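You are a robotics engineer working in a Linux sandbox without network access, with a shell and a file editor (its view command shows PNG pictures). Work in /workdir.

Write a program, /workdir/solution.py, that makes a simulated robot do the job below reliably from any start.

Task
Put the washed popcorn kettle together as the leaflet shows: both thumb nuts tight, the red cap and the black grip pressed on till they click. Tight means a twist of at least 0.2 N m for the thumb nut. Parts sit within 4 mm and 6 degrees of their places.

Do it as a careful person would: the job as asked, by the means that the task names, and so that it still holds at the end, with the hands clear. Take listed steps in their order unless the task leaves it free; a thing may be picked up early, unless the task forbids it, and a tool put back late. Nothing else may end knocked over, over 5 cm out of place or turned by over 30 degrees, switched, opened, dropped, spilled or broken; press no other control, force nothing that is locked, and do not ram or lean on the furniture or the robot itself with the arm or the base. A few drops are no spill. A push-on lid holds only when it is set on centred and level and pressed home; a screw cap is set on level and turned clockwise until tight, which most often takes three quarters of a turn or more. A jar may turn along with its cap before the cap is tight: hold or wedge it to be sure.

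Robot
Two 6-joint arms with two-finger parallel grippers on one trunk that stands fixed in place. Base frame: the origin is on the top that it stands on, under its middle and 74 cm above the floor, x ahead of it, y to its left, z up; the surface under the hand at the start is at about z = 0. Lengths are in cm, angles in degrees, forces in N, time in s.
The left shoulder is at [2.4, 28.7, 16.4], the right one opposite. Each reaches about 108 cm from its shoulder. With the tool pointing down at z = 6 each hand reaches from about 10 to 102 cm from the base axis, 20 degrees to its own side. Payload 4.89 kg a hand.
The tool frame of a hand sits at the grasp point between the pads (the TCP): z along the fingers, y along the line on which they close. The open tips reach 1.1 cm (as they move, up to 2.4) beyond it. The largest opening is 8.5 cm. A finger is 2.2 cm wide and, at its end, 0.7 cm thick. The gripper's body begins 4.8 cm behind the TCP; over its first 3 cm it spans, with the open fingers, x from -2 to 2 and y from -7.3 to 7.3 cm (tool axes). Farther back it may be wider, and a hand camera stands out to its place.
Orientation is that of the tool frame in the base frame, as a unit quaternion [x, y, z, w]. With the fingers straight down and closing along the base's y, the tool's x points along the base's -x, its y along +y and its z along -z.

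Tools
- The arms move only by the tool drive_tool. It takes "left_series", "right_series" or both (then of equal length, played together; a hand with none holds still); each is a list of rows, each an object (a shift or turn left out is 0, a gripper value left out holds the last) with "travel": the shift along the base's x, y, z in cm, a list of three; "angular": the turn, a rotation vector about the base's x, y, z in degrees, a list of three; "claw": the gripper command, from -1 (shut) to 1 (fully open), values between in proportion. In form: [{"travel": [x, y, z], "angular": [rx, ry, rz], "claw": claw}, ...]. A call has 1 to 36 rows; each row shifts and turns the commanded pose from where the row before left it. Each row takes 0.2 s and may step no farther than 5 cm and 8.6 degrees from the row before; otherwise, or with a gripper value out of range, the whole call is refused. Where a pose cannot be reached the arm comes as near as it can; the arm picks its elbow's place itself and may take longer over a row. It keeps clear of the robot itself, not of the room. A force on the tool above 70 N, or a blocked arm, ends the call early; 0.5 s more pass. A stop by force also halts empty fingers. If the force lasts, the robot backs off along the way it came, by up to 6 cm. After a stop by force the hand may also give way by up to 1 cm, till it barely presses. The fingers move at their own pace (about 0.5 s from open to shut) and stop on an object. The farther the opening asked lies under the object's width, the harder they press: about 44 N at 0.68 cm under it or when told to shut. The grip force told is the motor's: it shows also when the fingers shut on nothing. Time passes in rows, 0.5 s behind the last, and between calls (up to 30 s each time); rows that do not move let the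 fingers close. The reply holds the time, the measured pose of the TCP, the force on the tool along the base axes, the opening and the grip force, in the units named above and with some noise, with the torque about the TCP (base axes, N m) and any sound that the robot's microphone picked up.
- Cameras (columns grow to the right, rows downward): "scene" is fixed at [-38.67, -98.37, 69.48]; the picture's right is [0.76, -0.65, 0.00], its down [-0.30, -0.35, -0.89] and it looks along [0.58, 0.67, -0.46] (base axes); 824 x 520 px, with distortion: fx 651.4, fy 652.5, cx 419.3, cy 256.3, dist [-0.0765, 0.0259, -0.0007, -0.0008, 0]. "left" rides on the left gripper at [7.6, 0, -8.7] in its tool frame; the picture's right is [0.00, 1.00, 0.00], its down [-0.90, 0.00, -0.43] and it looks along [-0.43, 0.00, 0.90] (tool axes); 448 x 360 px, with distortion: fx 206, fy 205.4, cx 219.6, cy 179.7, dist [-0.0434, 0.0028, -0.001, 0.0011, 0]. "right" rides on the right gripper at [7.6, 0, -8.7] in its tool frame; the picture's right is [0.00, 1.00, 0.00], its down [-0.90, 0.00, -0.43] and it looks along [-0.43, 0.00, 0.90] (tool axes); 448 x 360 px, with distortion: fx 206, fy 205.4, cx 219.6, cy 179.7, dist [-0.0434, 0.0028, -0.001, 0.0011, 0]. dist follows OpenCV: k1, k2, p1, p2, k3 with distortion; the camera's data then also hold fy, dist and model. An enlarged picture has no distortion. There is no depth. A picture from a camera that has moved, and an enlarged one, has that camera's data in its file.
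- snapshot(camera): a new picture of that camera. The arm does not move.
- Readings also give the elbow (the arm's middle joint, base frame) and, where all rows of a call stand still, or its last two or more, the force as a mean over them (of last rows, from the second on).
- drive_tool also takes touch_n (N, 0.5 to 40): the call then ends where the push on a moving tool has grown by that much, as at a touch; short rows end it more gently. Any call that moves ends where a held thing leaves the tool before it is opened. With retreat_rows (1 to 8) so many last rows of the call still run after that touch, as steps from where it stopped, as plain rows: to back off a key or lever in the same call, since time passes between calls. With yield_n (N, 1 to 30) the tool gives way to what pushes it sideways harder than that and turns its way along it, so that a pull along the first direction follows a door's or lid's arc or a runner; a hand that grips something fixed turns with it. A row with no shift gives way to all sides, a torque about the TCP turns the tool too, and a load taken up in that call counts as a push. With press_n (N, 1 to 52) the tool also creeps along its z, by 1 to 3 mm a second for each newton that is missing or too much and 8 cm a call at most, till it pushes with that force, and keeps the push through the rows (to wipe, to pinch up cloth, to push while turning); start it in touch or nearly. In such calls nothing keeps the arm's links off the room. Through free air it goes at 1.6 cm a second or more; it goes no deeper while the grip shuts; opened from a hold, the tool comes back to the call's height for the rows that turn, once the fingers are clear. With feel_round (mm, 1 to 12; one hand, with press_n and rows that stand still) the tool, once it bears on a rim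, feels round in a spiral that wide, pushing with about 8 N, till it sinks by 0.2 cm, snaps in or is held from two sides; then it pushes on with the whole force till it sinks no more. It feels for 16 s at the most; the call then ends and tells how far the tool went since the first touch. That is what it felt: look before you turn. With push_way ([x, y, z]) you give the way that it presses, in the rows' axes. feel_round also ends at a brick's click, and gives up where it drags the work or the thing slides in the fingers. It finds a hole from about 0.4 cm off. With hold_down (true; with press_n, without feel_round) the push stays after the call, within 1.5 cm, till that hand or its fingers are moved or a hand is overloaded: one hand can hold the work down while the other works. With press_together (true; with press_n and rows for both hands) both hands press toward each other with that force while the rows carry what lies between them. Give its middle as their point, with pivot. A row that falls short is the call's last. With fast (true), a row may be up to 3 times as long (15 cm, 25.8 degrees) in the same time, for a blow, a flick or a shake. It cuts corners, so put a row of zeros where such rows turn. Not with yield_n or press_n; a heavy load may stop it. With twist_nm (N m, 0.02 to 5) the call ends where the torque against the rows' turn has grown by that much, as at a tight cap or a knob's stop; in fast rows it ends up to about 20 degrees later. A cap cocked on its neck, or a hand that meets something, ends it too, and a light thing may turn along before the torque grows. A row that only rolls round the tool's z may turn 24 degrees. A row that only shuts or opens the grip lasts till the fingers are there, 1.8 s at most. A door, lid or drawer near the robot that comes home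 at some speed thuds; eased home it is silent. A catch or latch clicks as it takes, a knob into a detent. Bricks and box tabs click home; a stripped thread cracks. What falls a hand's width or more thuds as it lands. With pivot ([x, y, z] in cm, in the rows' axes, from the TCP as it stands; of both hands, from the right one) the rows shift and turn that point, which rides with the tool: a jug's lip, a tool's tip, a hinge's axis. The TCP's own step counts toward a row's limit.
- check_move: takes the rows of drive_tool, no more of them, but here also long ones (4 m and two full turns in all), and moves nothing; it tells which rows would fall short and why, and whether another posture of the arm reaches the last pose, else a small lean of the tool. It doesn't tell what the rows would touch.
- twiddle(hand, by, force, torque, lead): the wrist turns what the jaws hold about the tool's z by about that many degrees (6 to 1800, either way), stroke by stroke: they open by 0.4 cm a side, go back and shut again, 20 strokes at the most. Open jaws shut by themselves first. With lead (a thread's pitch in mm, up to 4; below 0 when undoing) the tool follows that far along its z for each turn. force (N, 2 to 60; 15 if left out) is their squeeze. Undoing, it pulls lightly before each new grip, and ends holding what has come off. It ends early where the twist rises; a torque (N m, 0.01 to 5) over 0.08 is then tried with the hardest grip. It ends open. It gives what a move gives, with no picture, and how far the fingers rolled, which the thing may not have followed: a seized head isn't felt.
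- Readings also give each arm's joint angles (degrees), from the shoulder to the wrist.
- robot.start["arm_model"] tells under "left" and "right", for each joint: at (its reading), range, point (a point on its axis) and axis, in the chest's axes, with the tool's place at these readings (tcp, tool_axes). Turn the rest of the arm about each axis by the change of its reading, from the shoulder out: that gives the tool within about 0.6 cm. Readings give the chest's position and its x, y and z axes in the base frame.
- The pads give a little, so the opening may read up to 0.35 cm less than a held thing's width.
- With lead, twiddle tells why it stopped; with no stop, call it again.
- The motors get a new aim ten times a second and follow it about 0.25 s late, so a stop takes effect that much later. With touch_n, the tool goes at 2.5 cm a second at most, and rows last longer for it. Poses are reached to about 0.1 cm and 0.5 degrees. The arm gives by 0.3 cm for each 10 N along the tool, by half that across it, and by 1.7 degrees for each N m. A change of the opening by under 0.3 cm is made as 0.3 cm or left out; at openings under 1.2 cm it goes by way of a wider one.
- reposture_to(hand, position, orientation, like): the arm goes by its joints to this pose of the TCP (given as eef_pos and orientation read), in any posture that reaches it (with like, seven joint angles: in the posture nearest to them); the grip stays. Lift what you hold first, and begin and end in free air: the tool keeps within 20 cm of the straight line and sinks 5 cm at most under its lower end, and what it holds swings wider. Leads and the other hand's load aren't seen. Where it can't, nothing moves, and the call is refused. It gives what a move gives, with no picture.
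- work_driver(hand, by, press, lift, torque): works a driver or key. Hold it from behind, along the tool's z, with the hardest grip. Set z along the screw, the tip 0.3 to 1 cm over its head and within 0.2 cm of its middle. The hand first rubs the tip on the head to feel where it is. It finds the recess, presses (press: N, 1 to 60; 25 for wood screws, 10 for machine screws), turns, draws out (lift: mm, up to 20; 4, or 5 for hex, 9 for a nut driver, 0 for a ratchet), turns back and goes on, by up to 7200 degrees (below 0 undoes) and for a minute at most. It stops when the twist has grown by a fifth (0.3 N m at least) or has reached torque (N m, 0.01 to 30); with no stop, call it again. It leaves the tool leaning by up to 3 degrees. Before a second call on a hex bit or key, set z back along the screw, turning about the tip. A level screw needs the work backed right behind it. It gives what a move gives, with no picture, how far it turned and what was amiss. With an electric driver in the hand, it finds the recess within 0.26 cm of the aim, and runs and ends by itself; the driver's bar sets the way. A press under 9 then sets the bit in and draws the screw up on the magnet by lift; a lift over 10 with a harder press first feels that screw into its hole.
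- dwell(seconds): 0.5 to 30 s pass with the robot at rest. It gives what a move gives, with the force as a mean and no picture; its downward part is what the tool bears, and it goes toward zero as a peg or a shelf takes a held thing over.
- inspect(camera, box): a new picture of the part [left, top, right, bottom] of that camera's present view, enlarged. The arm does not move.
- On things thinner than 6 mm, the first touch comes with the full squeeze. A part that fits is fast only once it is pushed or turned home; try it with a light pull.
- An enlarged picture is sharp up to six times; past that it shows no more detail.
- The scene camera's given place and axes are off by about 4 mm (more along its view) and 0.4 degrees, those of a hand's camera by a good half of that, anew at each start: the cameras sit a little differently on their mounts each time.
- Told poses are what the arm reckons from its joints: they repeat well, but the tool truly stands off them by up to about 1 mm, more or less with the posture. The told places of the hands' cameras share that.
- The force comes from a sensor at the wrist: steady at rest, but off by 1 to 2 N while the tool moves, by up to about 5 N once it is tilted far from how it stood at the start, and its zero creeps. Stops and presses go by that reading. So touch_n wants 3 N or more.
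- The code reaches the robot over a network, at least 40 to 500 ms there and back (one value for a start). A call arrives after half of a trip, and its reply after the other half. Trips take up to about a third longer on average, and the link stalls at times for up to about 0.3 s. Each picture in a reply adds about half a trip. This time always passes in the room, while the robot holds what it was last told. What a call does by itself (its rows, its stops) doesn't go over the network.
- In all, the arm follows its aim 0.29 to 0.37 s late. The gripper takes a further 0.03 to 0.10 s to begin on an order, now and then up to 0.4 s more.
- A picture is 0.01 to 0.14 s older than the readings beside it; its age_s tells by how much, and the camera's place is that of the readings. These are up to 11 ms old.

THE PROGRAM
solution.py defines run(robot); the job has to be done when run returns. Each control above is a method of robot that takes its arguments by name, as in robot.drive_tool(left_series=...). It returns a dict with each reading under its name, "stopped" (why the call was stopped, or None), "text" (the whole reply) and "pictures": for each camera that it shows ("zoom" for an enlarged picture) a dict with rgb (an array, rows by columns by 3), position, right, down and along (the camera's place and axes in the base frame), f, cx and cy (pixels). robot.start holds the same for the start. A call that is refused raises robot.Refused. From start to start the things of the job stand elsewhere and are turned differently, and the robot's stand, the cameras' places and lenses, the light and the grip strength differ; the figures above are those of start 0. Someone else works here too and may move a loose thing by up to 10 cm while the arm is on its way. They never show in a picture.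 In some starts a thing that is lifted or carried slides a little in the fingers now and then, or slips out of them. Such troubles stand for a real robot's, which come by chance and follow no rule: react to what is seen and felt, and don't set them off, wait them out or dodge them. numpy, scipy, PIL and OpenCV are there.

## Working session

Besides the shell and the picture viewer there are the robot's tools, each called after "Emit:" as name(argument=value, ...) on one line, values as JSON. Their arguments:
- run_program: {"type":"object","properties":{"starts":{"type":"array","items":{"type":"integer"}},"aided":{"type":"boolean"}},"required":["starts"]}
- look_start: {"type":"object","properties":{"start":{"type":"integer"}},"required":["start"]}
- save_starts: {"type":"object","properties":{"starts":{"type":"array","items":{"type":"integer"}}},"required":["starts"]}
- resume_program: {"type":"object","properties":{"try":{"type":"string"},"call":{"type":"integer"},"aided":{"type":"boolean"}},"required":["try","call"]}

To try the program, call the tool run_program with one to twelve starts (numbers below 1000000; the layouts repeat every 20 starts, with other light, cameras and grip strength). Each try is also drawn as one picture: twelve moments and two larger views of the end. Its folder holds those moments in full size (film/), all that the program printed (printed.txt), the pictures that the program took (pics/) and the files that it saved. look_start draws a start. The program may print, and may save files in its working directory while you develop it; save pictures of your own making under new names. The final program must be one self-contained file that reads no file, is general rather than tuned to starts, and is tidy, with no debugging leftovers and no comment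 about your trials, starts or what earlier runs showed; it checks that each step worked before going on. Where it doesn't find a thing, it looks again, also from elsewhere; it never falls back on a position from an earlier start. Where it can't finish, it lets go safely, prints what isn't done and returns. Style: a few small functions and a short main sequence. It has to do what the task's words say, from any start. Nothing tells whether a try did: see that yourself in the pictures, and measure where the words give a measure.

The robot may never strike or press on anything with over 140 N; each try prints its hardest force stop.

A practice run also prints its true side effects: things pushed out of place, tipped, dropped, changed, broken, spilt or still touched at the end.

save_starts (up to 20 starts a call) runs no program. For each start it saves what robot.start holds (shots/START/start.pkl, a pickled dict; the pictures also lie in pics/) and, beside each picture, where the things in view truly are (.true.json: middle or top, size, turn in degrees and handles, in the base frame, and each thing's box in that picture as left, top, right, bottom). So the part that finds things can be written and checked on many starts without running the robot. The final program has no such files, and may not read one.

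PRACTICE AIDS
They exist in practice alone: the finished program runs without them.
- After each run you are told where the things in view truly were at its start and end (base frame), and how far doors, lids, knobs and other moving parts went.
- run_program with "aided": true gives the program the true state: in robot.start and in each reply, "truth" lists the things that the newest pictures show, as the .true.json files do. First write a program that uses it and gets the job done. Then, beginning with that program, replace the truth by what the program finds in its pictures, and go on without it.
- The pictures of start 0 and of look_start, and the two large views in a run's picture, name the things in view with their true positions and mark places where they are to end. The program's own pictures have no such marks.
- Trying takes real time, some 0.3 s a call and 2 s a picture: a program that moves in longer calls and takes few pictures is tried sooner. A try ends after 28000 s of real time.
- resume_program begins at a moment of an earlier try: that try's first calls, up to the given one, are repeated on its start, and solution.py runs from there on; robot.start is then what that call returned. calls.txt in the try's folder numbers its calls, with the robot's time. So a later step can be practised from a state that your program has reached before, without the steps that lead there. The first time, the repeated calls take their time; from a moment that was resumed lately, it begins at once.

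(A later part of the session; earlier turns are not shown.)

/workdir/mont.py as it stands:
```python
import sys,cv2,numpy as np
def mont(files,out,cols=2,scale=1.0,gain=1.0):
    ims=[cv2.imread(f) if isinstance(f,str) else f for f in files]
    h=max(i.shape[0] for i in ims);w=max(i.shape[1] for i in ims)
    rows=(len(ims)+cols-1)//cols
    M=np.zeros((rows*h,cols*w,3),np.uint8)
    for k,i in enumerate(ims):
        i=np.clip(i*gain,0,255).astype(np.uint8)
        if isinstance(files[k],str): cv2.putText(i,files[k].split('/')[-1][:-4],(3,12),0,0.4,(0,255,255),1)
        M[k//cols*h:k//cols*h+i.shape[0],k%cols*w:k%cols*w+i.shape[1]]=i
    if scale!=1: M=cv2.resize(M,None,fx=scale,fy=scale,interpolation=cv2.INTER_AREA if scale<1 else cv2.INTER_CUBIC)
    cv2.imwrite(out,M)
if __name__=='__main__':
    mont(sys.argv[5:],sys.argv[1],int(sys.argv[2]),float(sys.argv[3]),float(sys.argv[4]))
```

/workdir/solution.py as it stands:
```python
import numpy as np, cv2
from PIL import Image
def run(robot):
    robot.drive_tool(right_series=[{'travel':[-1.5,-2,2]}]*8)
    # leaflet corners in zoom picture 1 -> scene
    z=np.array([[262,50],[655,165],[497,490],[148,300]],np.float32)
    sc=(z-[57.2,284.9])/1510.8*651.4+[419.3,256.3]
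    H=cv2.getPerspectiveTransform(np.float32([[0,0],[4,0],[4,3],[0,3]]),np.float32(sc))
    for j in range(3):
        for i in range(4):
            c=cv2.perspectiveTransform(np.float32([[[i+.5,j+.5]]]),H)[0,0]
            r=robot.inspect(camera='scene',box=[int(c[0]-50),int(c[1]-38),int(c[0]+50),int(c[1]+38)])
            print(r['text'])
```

View /tmp/a.png

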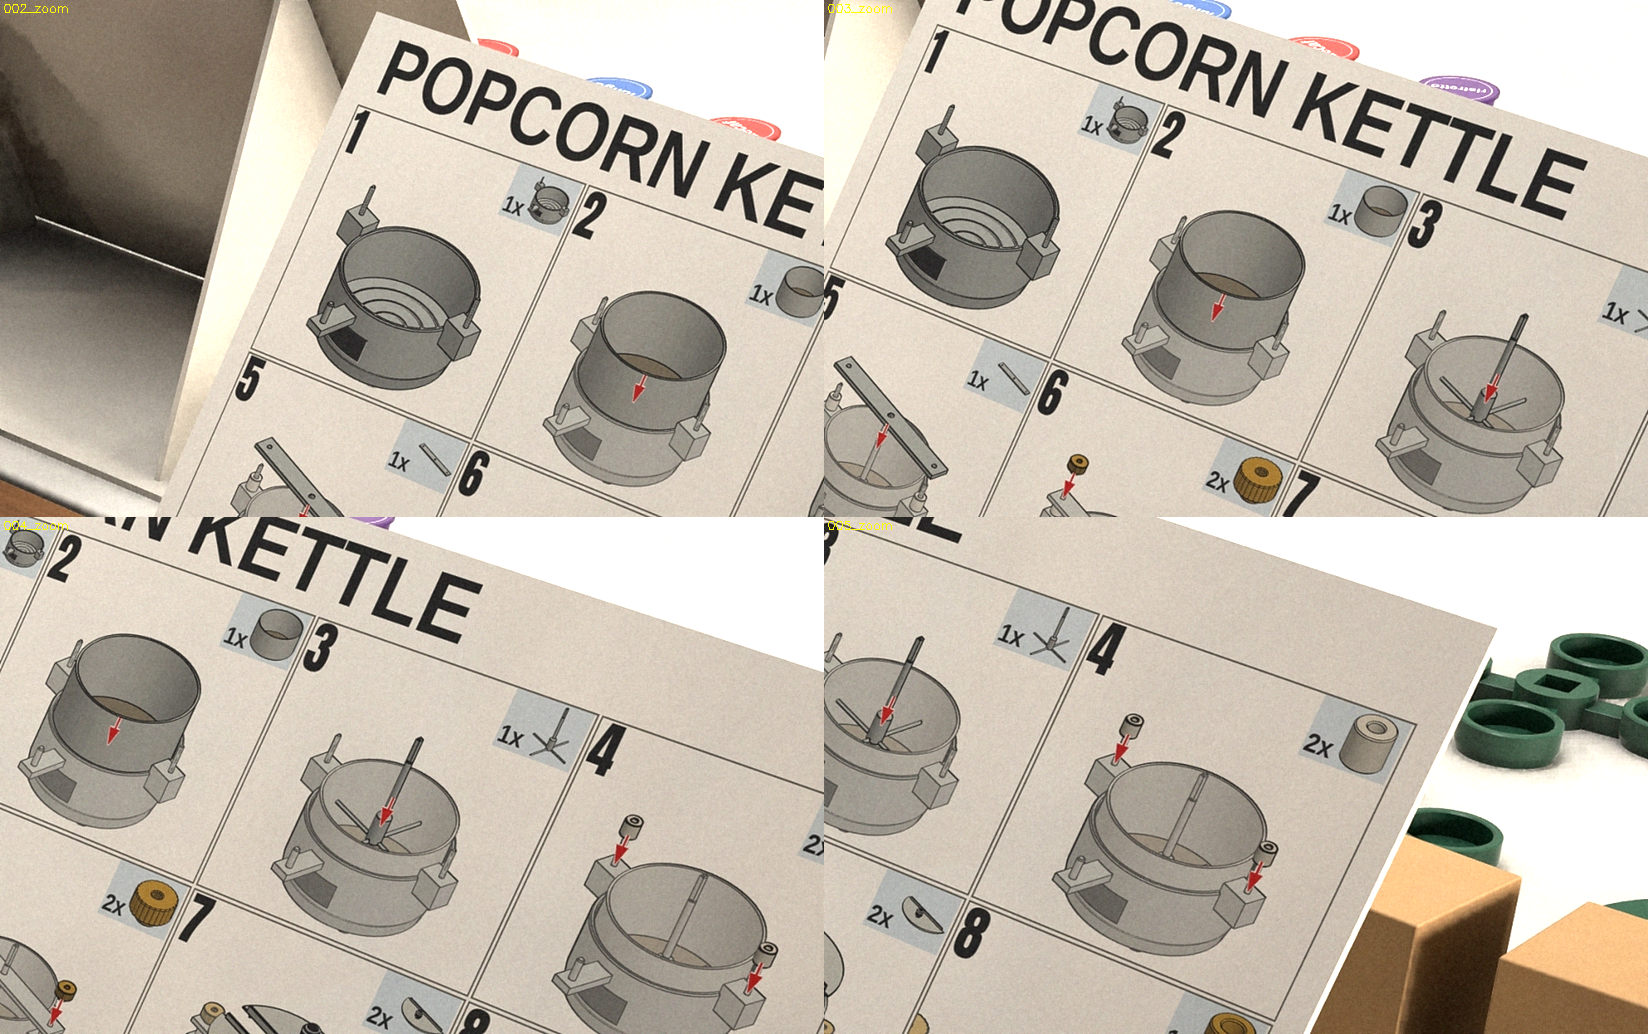

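View /tmp/b.png

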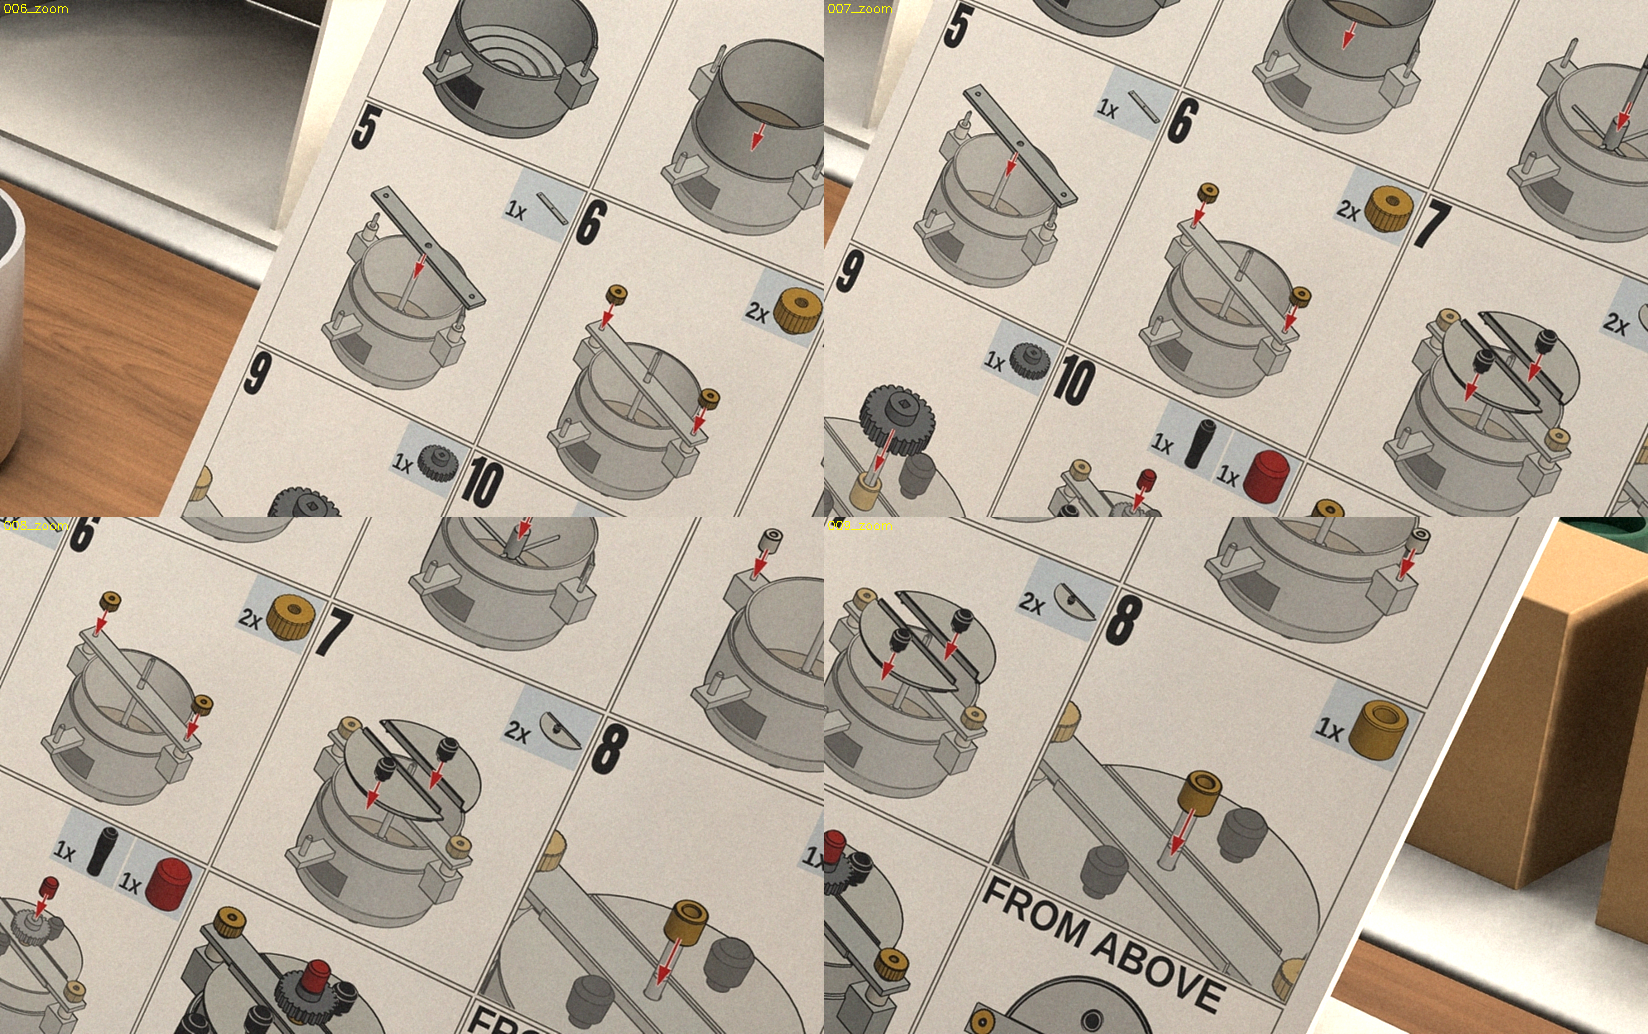

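View /tmp/c.png

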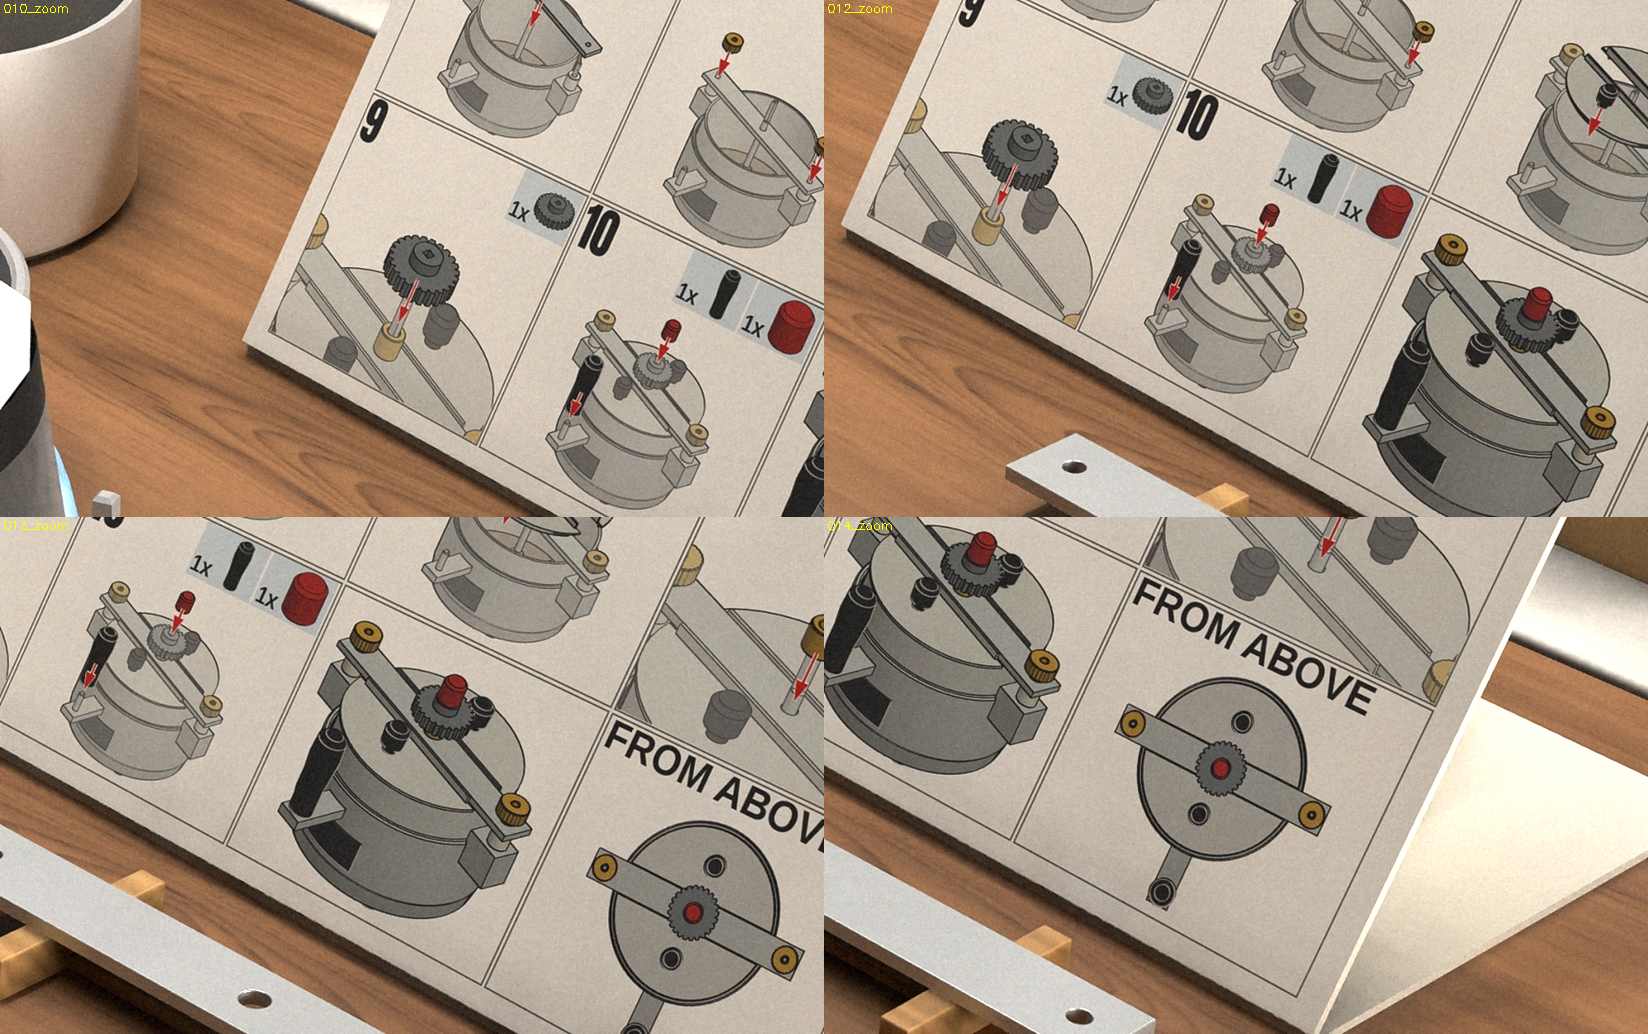

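```bash
cd /workdir; python3 mont.py /tmp/a.png 4 0.5 1.2 $(for s in $(seq 0 19); do echo shots/$s/pics/000_scene.png; done); python3 - <<'EOF'
import json,glob,pickle,numpy as np
from collections import defaultdict
D=defaultdict(list)
for s in range(20):
    seen=set()
    st=pickle.load(open(f'/workdir/shots/{s}/start.pkl','rb'))
    print(s,st['left_eef_pos'],st['right_eef_pos'],st['left_orientation'],st['chest position'],st['pictures']['scene']['position'],st['pictures']['left']['f'],st['pictures']['right']['f'], st['pictures']['left']['rgb'].shape, st['arm_model']['left']['point'][0],st['arm_model']['right']['point'][0])
    for c in ('scene','left','right'):
        for t in json.load(open(f'/workdir/shots/{s}/pics/000_{c}.true.json'))['things']:
            key=(t['name'],tuple(t['centre']))
            if key in seen: continue
            seen.add(key)
            D[t['name']].append((s,*t['centre'],t['yaw'],t['tilt'],*t['size']))
for k,v in D.items():
    a=np.array(v); print(k,len(a),'min',a.min(0)[1:],'max',a.max(0)[1:])
for k in('kettle shell','kettle leaflet','stirrer','crossbar','inner pot','handle grip'):
    print(k,[(int(a[0]),a[1],a[2],int(a[4])) for a in D[k]])
EOF
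```

```text
0 [53.99, 15.3, 36.32] [58.69, -41.81, 29.45] [0.0, 1.0, 0.0, 0.0] [-0.01, -0.02, 16.41] [-38.67 -98.37  69.48] 206.0 206.0 (360, 448, 3) [6.0, 42.0, 0.0] [6.0, -42.0, 0.0]
1 [59.82, 25.0, 30.55] [66.84, -40.45, 30.68] [0.0, 1.0, 0.0, 0.0] [0.01, -0.01, 16.41] [-10.12  -0.68  83.92] 206.0 206.0 (360, 448, 3) [6.0, 42.0, 0.0] [6.0, -42.0, 0.0]
2 [60.31, 28.13, 32.35] [52.86, -18.8, 35.88] [-0.001, 1.0, 0.001, 0.0] [0.0, 0.01, 16.4] [  4.47  13.6  120.84] 206.0 206.0 (360, 448, 3) [6.0, 42.0, 0.0] [6.0, -42.0, 0.0]
3 [47.84, 36.29, 27.75] [53.05, -18.12, 33.63] [0.0, 1.0, 0.0, 0.001] [0.01, -0.01, 16.41] [  0.47   2.39 114.03] 206.0 206.0 (360, 448, 3) [6.0, 42.0, 0.0] [6.0, -42.0, 0.0]
4 [45.65, 32.54, 27.37] [55.04, -60.27, 37.16] [0.001, 1.0, 0.0, 0.0] [-0.01, -0.02, 16.39] [ -37.38 -118.66   88.99] 206.0 206.0 (360, 448, 3) [6.0, 42.0, 0.0] [6.0, -42.0, 0.0]
5 [54.71, 12.54, 33.62] [47.77, -38.3, 33.5] [0.0, 1.0, 0.0, 0.0] [-0.0, -0.01, 16.39] [   8.12 -105.67   55.83] 206.0 206.0 (360, 448, 3) [6.0, 42.0, 0.0] [6.0, -42.0, 0.0]
6 [52.78, 18.94, 26.32] [51.9, -21.31, 36.62] [0.0, 1.0, 0.0, 0.0] [-0.0, -0.01, 16.38] [ 15.5  -63.38  98.68] 206.0 206.0 (360, 448, 3) [6.0, 42.0, 0.0] [6.0, -42.0, 0.0]
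7 [47.2, 30.34, 33.16] [54.52, -13.17, 31.3] [0.0, 1.0, 0.0, 0.0] [-0.0, -0.01, 16.4] [  1.25   9.97 108.61] 206.0 206.0 (360, 448, 3) [6.0, 42.0, 0.0] [6.0, -42.0, 0.0]
8 [49.69, 38.54, 26.6] [55.62, -7.41, 35.37] [-0.001, 1.0, 0.0, -0.001] [0.01, 0.01, 16.4] [ -16.   -120.86   72.62] 206.0 206.0 (360, 448, 3) [6.0, 42.0, 0.0] [6.0, -42.0, 0.0]
9 [64.95, 39.06, 31.34] [52.37, -20.1, 35.72] [0.0, 1.0, 0.0, 0.001] [0.0, 0.0, 16.4] [ -6.87 -80.63  58.37] 206.0 206.0 (360, 448, 3) [6.0, 42.0, 0.0] [6.0, -42.0, 0.0]
10 [53.47, 17.03, 27.97] [38.7, -84.11, 27.07] [0.0, 1.0, -0.001, 0.001] [0.01, 0.0, 16.38] [-21.42 -41.83 155.73] 206.0 206.0 (360, 448, 3) [6.0, 42.0, 0.0] [6.0, -42.0, 0.0]
11 [50.12, 25.16, 33.31] [63.52, -28.99, 30.03] [0.0, 1.0, 0.0, 0.0] [-0.01, -0.01, 16.41] [  6.27 -92.64  48.13] 206.0 206.0 (360, 448, 3) [6.0, 42.0, 0.0] [6.0, -42.0, 0.0]
12 [53.83, 43.27, 35.69] [54.57, -13.23, 30.45] [0.0, 1.0, 0.0, 0.0] [-0.01, 0.0, 16.4] [  6.32  -6.98 112.53] 206.0 206.0 (360, 448, 3) [6.0, 42.0, 0.0] [6.0, -42.0, 0.0]
13 [53.32, 17.53, 33.95] [37.85, -83.9, 29.16] [0.0, 1.0, 0.0, 0.0] [-0.01, 0.02, 16.41] [ -68.56 -150.81  111.13] 206.0 206.0 (360, 448, 3) [6.0, 42.0, 0.0] [6.0, -42.0, 0.0]
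14 [54.98, 11.28, 34.66] [38.62, -84.14, 30.05] [0.0, 1.0, 0.0, 0.0] [0.01, -0.0, 16.4] [-8.8   0.65 85.19] 206.0 206.0 (360, 448, 3) [6.0, 42.0, 0.0] [6.0, -42.0, 0.0]
15 [57.05, 37.17, 34.56] [55.04, -10.87, 30.72] [0.0, 1.0, 0.0, 0.0] [-0.01, 0.01, 16.4] [ 13.31 -93.23  47.37] 206.0 206.0 (360, 448, 3) [6.0, 42.0, 0.0] [6.0, -42.0, 0.0]
16 [59.42, 29.81, 29.83] [57.05, -18.63, 32.46] [0.0, 1.0, 0.0, 0.0] [0.01, -0.01, 16.39] [ 12.14 -88.75  75.89] 206.0 206.0 (360, 448, 3) [6.0, 42.0, 0.0] [6.0, -42.0, 0.0]
17 [52.67, 44.96, 27.99] [42.82, -53.32, 38.0] [0.0, 1.0, 0.0, 0.0] [-0.0, 0.02, 16.42] [ -2.68  13.56 118.31] 206.0 206.0 (360, 448, 3) [6.0, 42.0, 0.0] [6.0, -42.0, 0.0]
18 [50.33, 38.14, 37.17] [53.13, -18.07, 36.67] [0.0, 1.0, 0.0, 0.0] [-0.0, -0.02, 16.39] [   0.49 -119.24   70.39] 206.0 206.0 (360, 448, 3) [6.0, 42.0, 0.0] [6.0, -42.0, 0.0]
19 [49.78, 25.94, 36.13] [54.71, -12.43, 29.51] [0.0, 1.0, 0.0, -0.001] [-0.01, -0.01, 16.4] [ 15.89 -95.82  54.  ] 206.0 206.0 (360, 448, 3) [6.0, 42.0, 0.0] [6.0, -42.0, 0.0]
inner pot 20 min [  47.6    8.1    4.1 -178.     0.    16.    16.     8.2] max [ 62.8  31.3   4.1 157.    0.   16.   16.    8.2]
stirrer 20 min [  19.4  -41.2    6.3 -111.     0.    13.6   13.6   12.5] max [ 31.1 -18.4   6.3 179.    0.   13.6  13.6  12.5]
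crossbar 20 min [  40.3  -36.2    1.7 -111.     0.    23.6    3.     0.5] max [ 48.5 -22.3   1.7 -72.    0.   23.6   3.    0.5]
spacer 36 min [   4.2  -57.7    0.8 -179.     0.     1.8    1.8    1.6] max [ 50.5   2.1   0.8 179.    0.    1.8   1.8   1.6]
half lid 36 min [   3.2   11.9    1.5 -175.     0.    16.1    6.6    3. ] max [ 43.1  43.2   1.5 168.    0.   16.1   6.6   3. ]
shaft bush 19 min [  13.9  -61.6    0.7 -174.     0.     1.8    1.8    1.4] max [ 49.7  -0.5   0.7 170.    0.    1.8   1.8   1.4]
drive gear 17 min [  18.7   31.9    0.8 -165.     0.     5.     5.     1.6] max [ 44.7  47.3   0.8 169.    0.    5.    5.    1.6]
thumb nut 38 min [   4.   -58.3    0.8 -169.     0.     2.6    2.6    1.5] max [ 55.1  -7.6   0.8 173.    0.    2.6   2.6   1.5]
shaft cap 16 min [  10.4  -52.1    0.9 -173.     0.     2.     2.     1.7] max [ 49.6  -8.    0.9 164.    0.    2.    2.    1.7]
handle grip 20 min [  11.     5.6    1.3 -175.    87.     2.8    2.8    7. ] max [ 48.2  54.3   1.3 165.   87.    2.8   2.8   7. ]
kettle leaflet 16 min [ 59.7 -38.5  13.3 -95.    0.   42.   19.3  26.5] max [ 64.3 -16.6  13.3 -82.    0.   42.   19.3  26.5]
wooden rest 14 min [ 40.3 -36.2   0.7 -95.    0.   15.    7.    1.4] max [ 48.5 -22.3   0.7 -72.    0.   15.    7.    1.4]
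ristretto pod carton 3 min [ 85.5 -51.    5.   93.    0.    8.5   6.   10. ] max [ 85.5 -41.    5.   93.    0.    8.5   6.   10. ]
lungo pod carton 3 min [ 85.5 -40.    5.   88.    0.    8.5   6.   10. ] max [ 85.5 -30.    5.   88.    0.    8.5   6.   10. ]
decaf pod carton 6 min [ 85.5 -29.    5.   95.    0.    8.5   6.   10. ] max [ 85.5 -19.    5.   95.    0.    8.5   6.   10. ]
pod stand leaflet 10 min [83.6 22.  13.3 90.   0.  42.  19.3 26.5] max [88.6 32.  13.3 90.   0.  42.  19.3 26.5]
kettle shell 14 min [ 27.2  -7.    6.2 -90.    0.   23.4  23.   12.3] max [ 32.2   3.    6.2 -90.    0.   23.4  23.   12.3]
kettle shell [(2, 32.2, 3.0, -90), (3, 32.2, 3.0, -90), (5, 27.2, -2.0, -90), (6, 32.2, -7.0, -90), (7, 32.2, 3.0, -90), (8, 32.2, 3.0, -90), (9, 32.2, 3.0, -90), (10, 32.2, -7.0, -90), (12, 32.2, 3.0, -90), (13, 32.2, -7.0, -90), (14, 27.2, -7.0, -90), (15, 32.2, 3.0, -90), (18, 32.2, 3.0, -90), (19, 32.2, -2.0, -90)]
kettle leaflet [(0, 62.4, -26.1, -92), (1, 63.9, -34.0, -90), (2, 63.3, -30.0, -92), (3, 62.5, -26.8, -95), (4, 63.9, -34.0, -90), (5, 59.7, -24.8, -90), (6, 64.3, -38.5, -89), (7, 63.2, -16.6, -89), (8, 63.8, -27.1, -88), (9, 63.9, -24.0, -90), (11, 61.7, -19.8, -82), (12, 63.2, -24.4, -92), (15, 63.8, -26.7, -90), (16, 64.2, -25.0, -88), (18, 63.0, -25.4, -89), (19, 63.6, -34.2, -90)]
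stirrer [(0, 29.0, -25.0, -65), (1, 29.0, -30.0, -65), (2, 24.5, -26.9, -11), (3, 23.9, -18.9, 85), (4, 21.6, -35.1, 9), (5, 22.0, -41.2, 166), (6, 26.0, -34.1, 100), (7, 22.6, -18.4, -87), (8, 21.4, -31.9, 179), (9, 26.1, -21.1, -111), (10, 29.6, -30.8, -75), (11, 22.0, -18.9, 0), (12, 19.4, -20.2, 137), (13, 29.2, -31.1, -75), (14, 26.2, -31.2, 87), (15, 30.6, -25.8, -85), (16, 31.1, -22.8, 64), (17, 26.1, -20.1, -33), (18, 24.1, -23.3, 81), (19, 26.3, -26.2, -95)]
crossbar [(0, 46.3, -32.7, -91), (1, 46.2, -32.3, -111), (2, 44.9, -22.3, -85), (3, 43.1, -25.6, -88), (4, 48.5, -36.2, -95), (5, 40.3, -29.9, -90), (6, 43.9, -36.0, -82), (7, 45.4, -28.2, -87), (8, 40.9, -22.3, -72), (9, 42.7, -27.2, -89), (10, 46.5, -32.4, -74), (11, 42.8, -24.7, -84), (12, 44.8, -22.7, -85), (13, 45.5, -34.0, -90), (14, 43.4, -32.9, -89), (15, 47.0, -24.3, -85), (16, 45.5, -24.0, -90), (17, 45.5, -24.0, -90), (18, 46.9, -25.1, -83), (19, 46.1, -30.4, -91)]
inner pot [(0, 54.0, 12.7, -177), (1, 54.5, 17.1, -172), (2, 53.8, 26.6, 84), (3, 57.3, 24.3, 98), (4, 54.1, 20.8, 141), (5, 55.8, 8.1, -80), (6, 61.8, 17.5, 23), (7, 59.1, 24.4, -125), (8, 48.5, 30.1, 115), (9, 57.2, 29.1, 157), (10, 55.3, 20.6, 62), (11, 59.0, 28.5, -178), (12, 56.6, 25.3, -22), (13, 62.8, 13.2, 111), (14, 49.9, 8.7, -83), (15, 51.5, 27.2, -155), (16, 50.9, 29.6, -98), (17, 47.6, 31.3, -13), (18, 48.9, 24.6, -2), (19, 58.2, 18.6, 31)]
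handle grip [(0, 15.3, 5.6, 49), (1, 25.5, 36.6, -111), (2, 11.0, 12.7, 116), (3, 36.6, 45.7, -61), (4, 23.7, 17.1, 20), (5, 20.0, 39.1, -20), (6, 25.3, 33.0, 69), (7, 37.6, 45.3, 72), (8, 47.6, 47.9, -175), (9, 41.2, 53.5, -123), (10, 38.2, 28.4, -150), (11, 19.1, 36.6, 96), (12, 37.7, 44.8, 61), (13, 20.3, 23.3, -6), (14, 48.2, 29.1, 7), (15, 27.6, 54.3, -104), (16, 32.3, 40.7, 165), (17, 37.2, 52.1, -86), (18, 47.0, 50.3, -72), (19, 37.1, 38.9, -88)]
```

View /tmp/a.png

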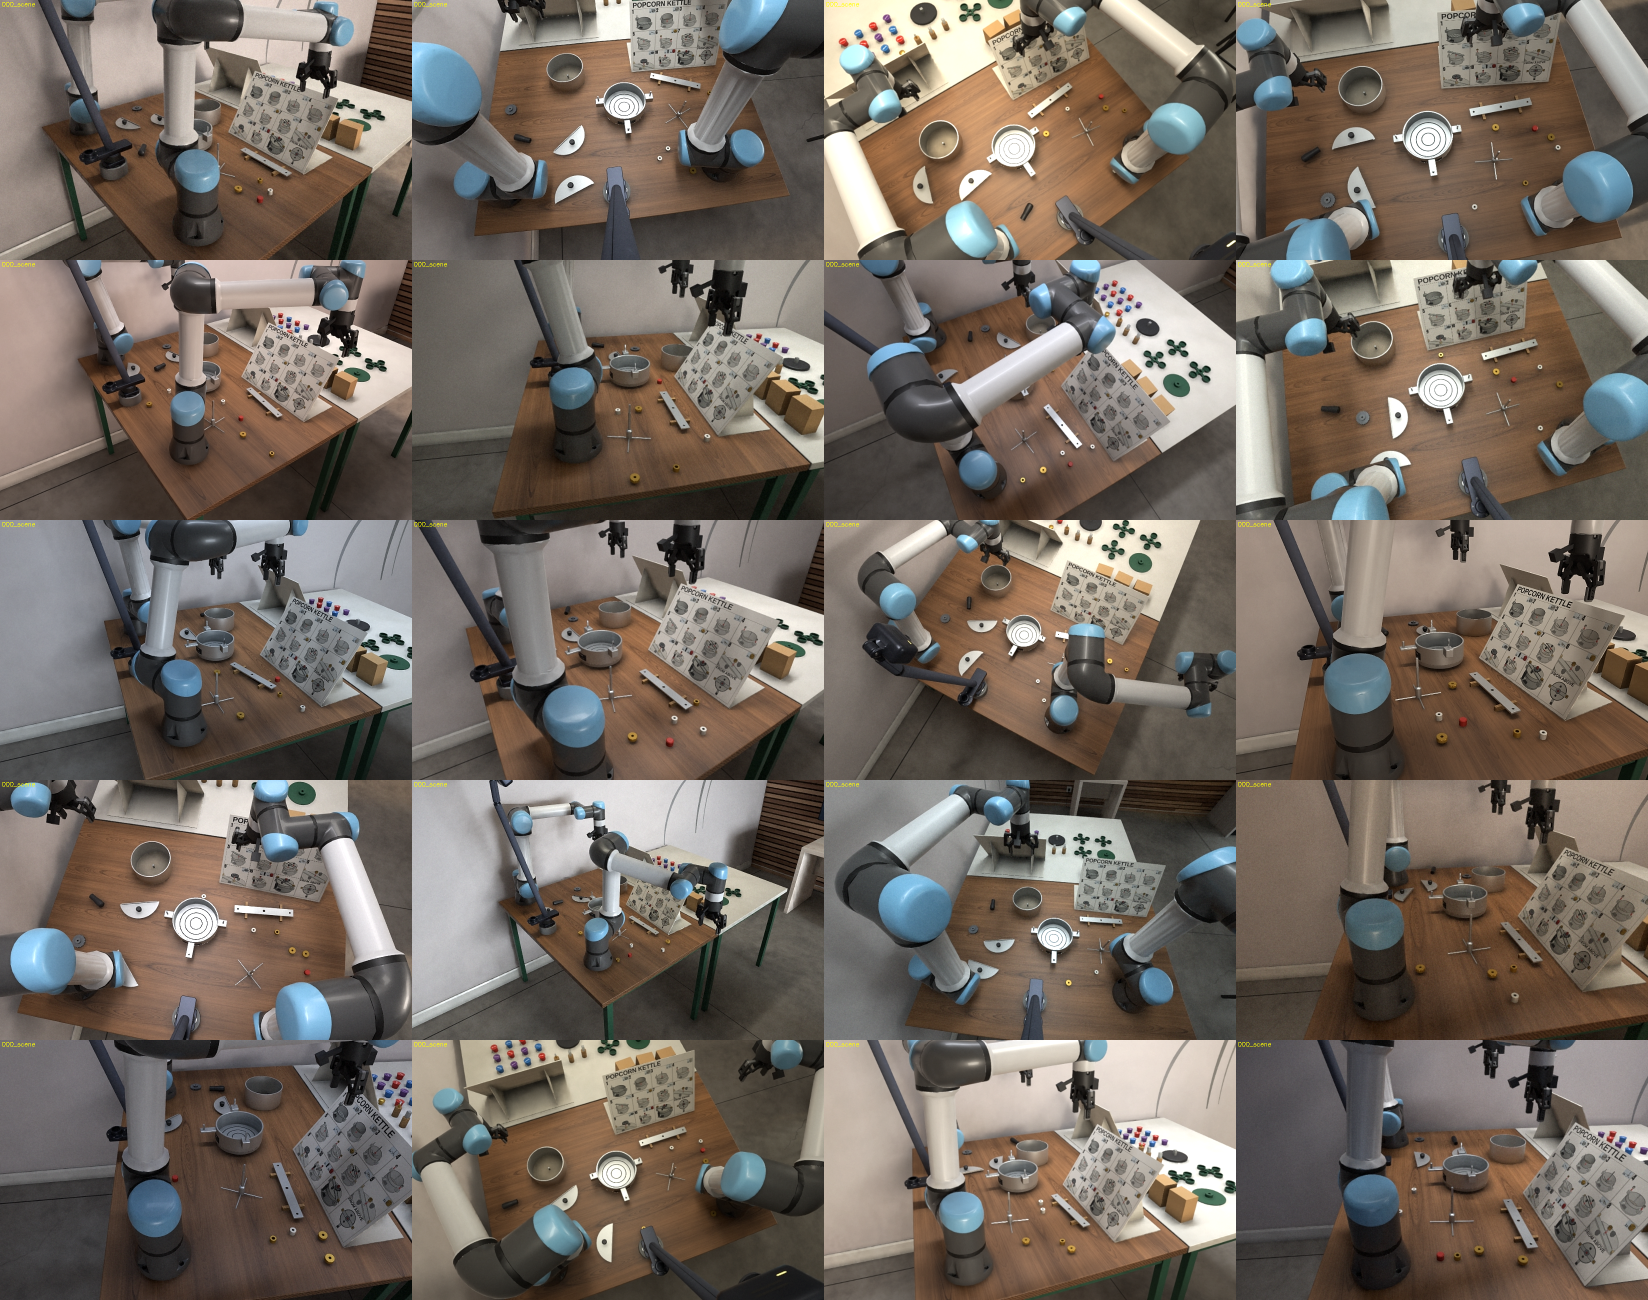

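```bash
cd /workdir; cat > lib0.py <<'EOF'
import numpy as np, cv2, pickle
from scipy.spatial.transform import Rotation as Rot
DOWN=Rot.from_quat([0,1,0,0])
def yawed(yaw,tilt=0):
    return Rot.from_euler('z',yaw,degrees=True)*Rot.from_euler('y',tilt,degrees=True)*DOWN
class Arm:
    def __init__(s,robot,side):
        s.robot,s.side=robot,side; s.take(robot.start)
    def take(s,r):
        s.r=r; s.p=np.array(r[s.side+'_eef_pos'],float); s.R=Rot.from_quat(r[s.side+'_orientation'])
        s.w=r[s.side+'_width']; s.f=np.array(r[s.side+'_force']); s.q=r[s.side+'_joint angles']
        return r
    def drive(s,rows,**k):
        return s.take(s.robot.drive_tool(**{s.side+'_series':rows},**k))
    def rows(s,p,R=None,step=4,ang=8,claw=None):
        d=np.array(p,float)-s.p
        rv=np.zeros(3) if R is None else (R*s.R.inv()).as_rotvec(degrees=True)
        n=max(1,int(np.ceil(max(np.linalg.norm(d)/step,np.linalg.norm(rv)/ang))))
        row={'travel':list(map(float,d/n)),'angular':list(map(float,rv/n))}
        if claw is not None: row['claw']=claw
        return [row]*n
    def go(s,p,R=None,step=4,ang=8,claw=None,**k):
        rows=s.rows(p,R,step,ang,claw)
        for i in range(0,len(rows),36):
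            r=s.drive(rows[i:i+36],**k)
            if r['stopped']: print('STOP',r['stopped']); break
        return r
    def snap(s): return s.robot.snapshot(camera=s.side)
    def zoom(s,box): return s.robot.inspect(camera=s.side,box=box)
    def cam(s):
        return s.p+s.R.apply([7.6,0,-8.7]), s.R.apply([[0,1,0],[-.9026,0,-.4305],[-.4305,0,.9026]])
    def zoom_at(s,P,z=4):
        c,A=s.cam(); v=A@(np.array(P)-c); u=219.6+206*v[0]/v[2]; w=179.7+206*v[1]/v[2]
        return s.zoom([int(u-224/z),int(w-180/z),int(u+224/z),int(w+180/z)])
EOF
cat lib0.py > solution.py; cat >> solution.py <<'EOF'
def run(robot):
    L,R=Arm(robot,'left'),Arm(robot,'right')
    r=R.go([40,-35,32]); print(r['text']); print(r['pictures'].keys())
    r=R.snap(); print(r['text'])
    R.go([40,-35,32],yawed(0,25)); R.snap()
    R.go([40,-38,12],yawed(0,25)); R.snap()
    for P in ([34.2,-45.7,.8],[36.5,-39.2,.7],[26.9,-37.7,.8],[28.6,-46,.9]): R.zoom_at(P,5)
    R.go([40,-35,32],yawed(0,0))
    R.go([35,-25,17],yawed(0,0)); R.snap(); R.zoom_at([29,-25,12.5],4);R.zoom_at([29,-25,1],3)
    R.go([35,-25,32],yawed(0,0))
    L.go([45,35,32])
    R.go([35,-2,22],yawed(0,0)); R.snap()
    R.go([35,-2,22],yawed(90,0)); R.snap();R.zoom_at([35,8,10],3);R.zoom_at([35,-12,10],3); R.zoom_at([22,-2,8],3)
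    R.go([35,-30,32],yawed(0,0))
    L.go([54,12.7,15]); L.snap(); L.zoom_at([54,12.7,1],5)
    L.go([36,25,10]); L.snap(); L.zoom_at([36.2,25,1],2)
    L.go([35.5,45.9,6]); L.snap(); L.zoom_at([35.5,45.9,1],3)
    L.go([35.5,45.9,25]); L.go([18,8,25],yawed(-60)); L.go([15,6,12],yawed(-60)); L.snap(); L.zoom_at([15.3,5.6,1],2.5)
    print(L.r['text'])
EOF
```

```text
(no output)
```

Emit:
run_program(starts=[0])

```text
start 0: the program crashed; ended at 23 s after 23 calls; force stops 0; side effects: none; picture: runs/004_start0/film.png
truly, at the start (base frame, cm): inner pot middle [54.0, 12.7, 4.1], turned -177.0 degrees; stirrer middle [29.0, -25.0, 6.3], turned -65.0 degrees; crossbar middle [46.3, -32.7, 1.7], turned -91.0 degrees; spacer middle [34.2, -45.7, 0.8], turned 179.0 degrees; half lid middle [21.1, 32.3, 1.5], turned -81.0 degrees; half lid middle [36.2, 25.0, 1.5], turned -83.0 degrees; shaft bush middle [36.5, -39.2, 0.7], turned 169.0 degrees; drive gear middle [35.5, 45.9, 0.8], turned 143.0 degrees; thumb nut middle [26.9, -37.7, 0.8], turned -99.0 degrees; shaft cap middle [28.6, -46.0, 0.9], turned 119.0 degrees; handle grip middle [15.3, 5.6, 1.3], turned 49.0 degrees; kettle leaflet middle [62.4, -26.1, 13.3], turned -92.0 degrees; wooden rest middle [46.3, -32.7, 0.7], turned -91.0 degrees; ristretto pod carton middle [85.5, -46.0, 5.0], turned 93.0 degrees; lungo pod carton middle [85.5, -35.0, 5.0], turned 88.0 degrees; decaf pod carton middle [85.5, -24.0, 5.0], turned 95.0 degrees
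truly, at the end (base frame, cm): inner pot middle [54.0, 12.7, 4.1], turned -177.0 degrees; stirrer middle [29.0, -25.0, 6.3], turned -65.0 degrees; crossbar middle [46.3, -32.7, 1.7], turned -91.0 degrees; spacer middle [34.2, -45.7, 0.8], turned 179.0 degrees; half lid middle [21.1, 32.3, 1.5], turned -81.0 degrees; spacer middle [17.4, -18.5, 0.8], turned 4.0 degrees; half lid middle [36.2, 25.0, 1.5], turned -83.0 degrees; shaft bush middle [36.5, -39.2, 0.7], turned 169.0 degrees; drive gear middle [35.5, 45.9, 0.8], turned 143.0 degrees; thumb nut middle [26.9, -37.7, 0.8], turned -99.0 degrees; shaft cap middle [28.6, -46.0, 0.9], turned 119.0 degrees; handle grip middle [15.3, 5.6, 1.3], turned 49.0 degrees; kettle shell middle [32.2, -2.0, 6.2], turned -90.0 degrees; kettle leaflet middle [62.4, -26.1, 13.3], turned -92.0 degrees; wooden rest middle [46.3, -32.7, 0.7], turned -91.0 degrees
t: 2.0
left_eef_pos: [54.0, 15.3, 36.31]
left_orientation: [0.0, 1.0, 0.0, 0.0]
left_force: [0.0, 0.0, 0.0]
left_wrist_torque: [0.0, 0.01, 0.0]
left_width: 8.52
left_grip_force: 0.1
left_joint angles: [15.0, 5.5, 0.0, 81.8, 87.4, 90.0, 15.0]
left_elbow: [9.8, 40.3, 58.69]
right_eef_pos: [39.96, -34.94, 32.01]
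right_orientation: [0.0, 1.0, 0.0, 0.002]
right_force: [0.2, -0.2, 0.0]
right_wrist_torque: [0.06, 0.03, 0.0]
right_width: 8.52
right_grip_force: 0.1
right_joint angles: [-11.0, -24.0, 0.0, 112.6, 88.8, 90.0, -11.0]
right_elbow: [-10.8, -37.99, 55.19]
right joints allow a turn about the tool's z of: [180.0, -160.0]
chest position: [-0.01, -0.02, 16.41]
chest axes: [[1.0, -0.0001, 0.0], [0.0001, 1.0, 0.0], [0.0, 0.0, 1.0]]
dict_keys([])
taken
Traceback (most recent call last):
  File "solution.py", line 47, in run
    R.go([35,-2,22],yawed(90,0)); R.snap();R.zoom_at([35,8,10],3);R.zoom_at([35,-12,10],3); R.zoom_at([22,-2,8],3)
                                                                  ~~~~~~~~~^^^^^^^^^^^^^^^
  File "solution.py", line 34, in zoom_at
    return s.zoom([int(u-224/z),int(w-180/z),int(u+224/z),int(w+180/z)])
           ~~~~~~^^^^^^^^^^^^^^^^^^^^^^^^^^^^^^^^^^^^^^^^^^^^^^^^^^^^^^^
  File "solution.py", line 29, in zoom
    def zoom(s,box): return s.robot.inspect(camera=s.side,box=box)
                            ~~~~~~~~~~~~~~~^^^^^^^^^^^^^^^^^^^^^^^
Refused: -9 is not a number from 0 to 360
```

```bash
cd /workdir; python3 mont.py /tmp/a.png 4 1 1.2 $(ls runs/004_start0/pics/*.png | grep -v 000_)
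```

```text
(no output)
```

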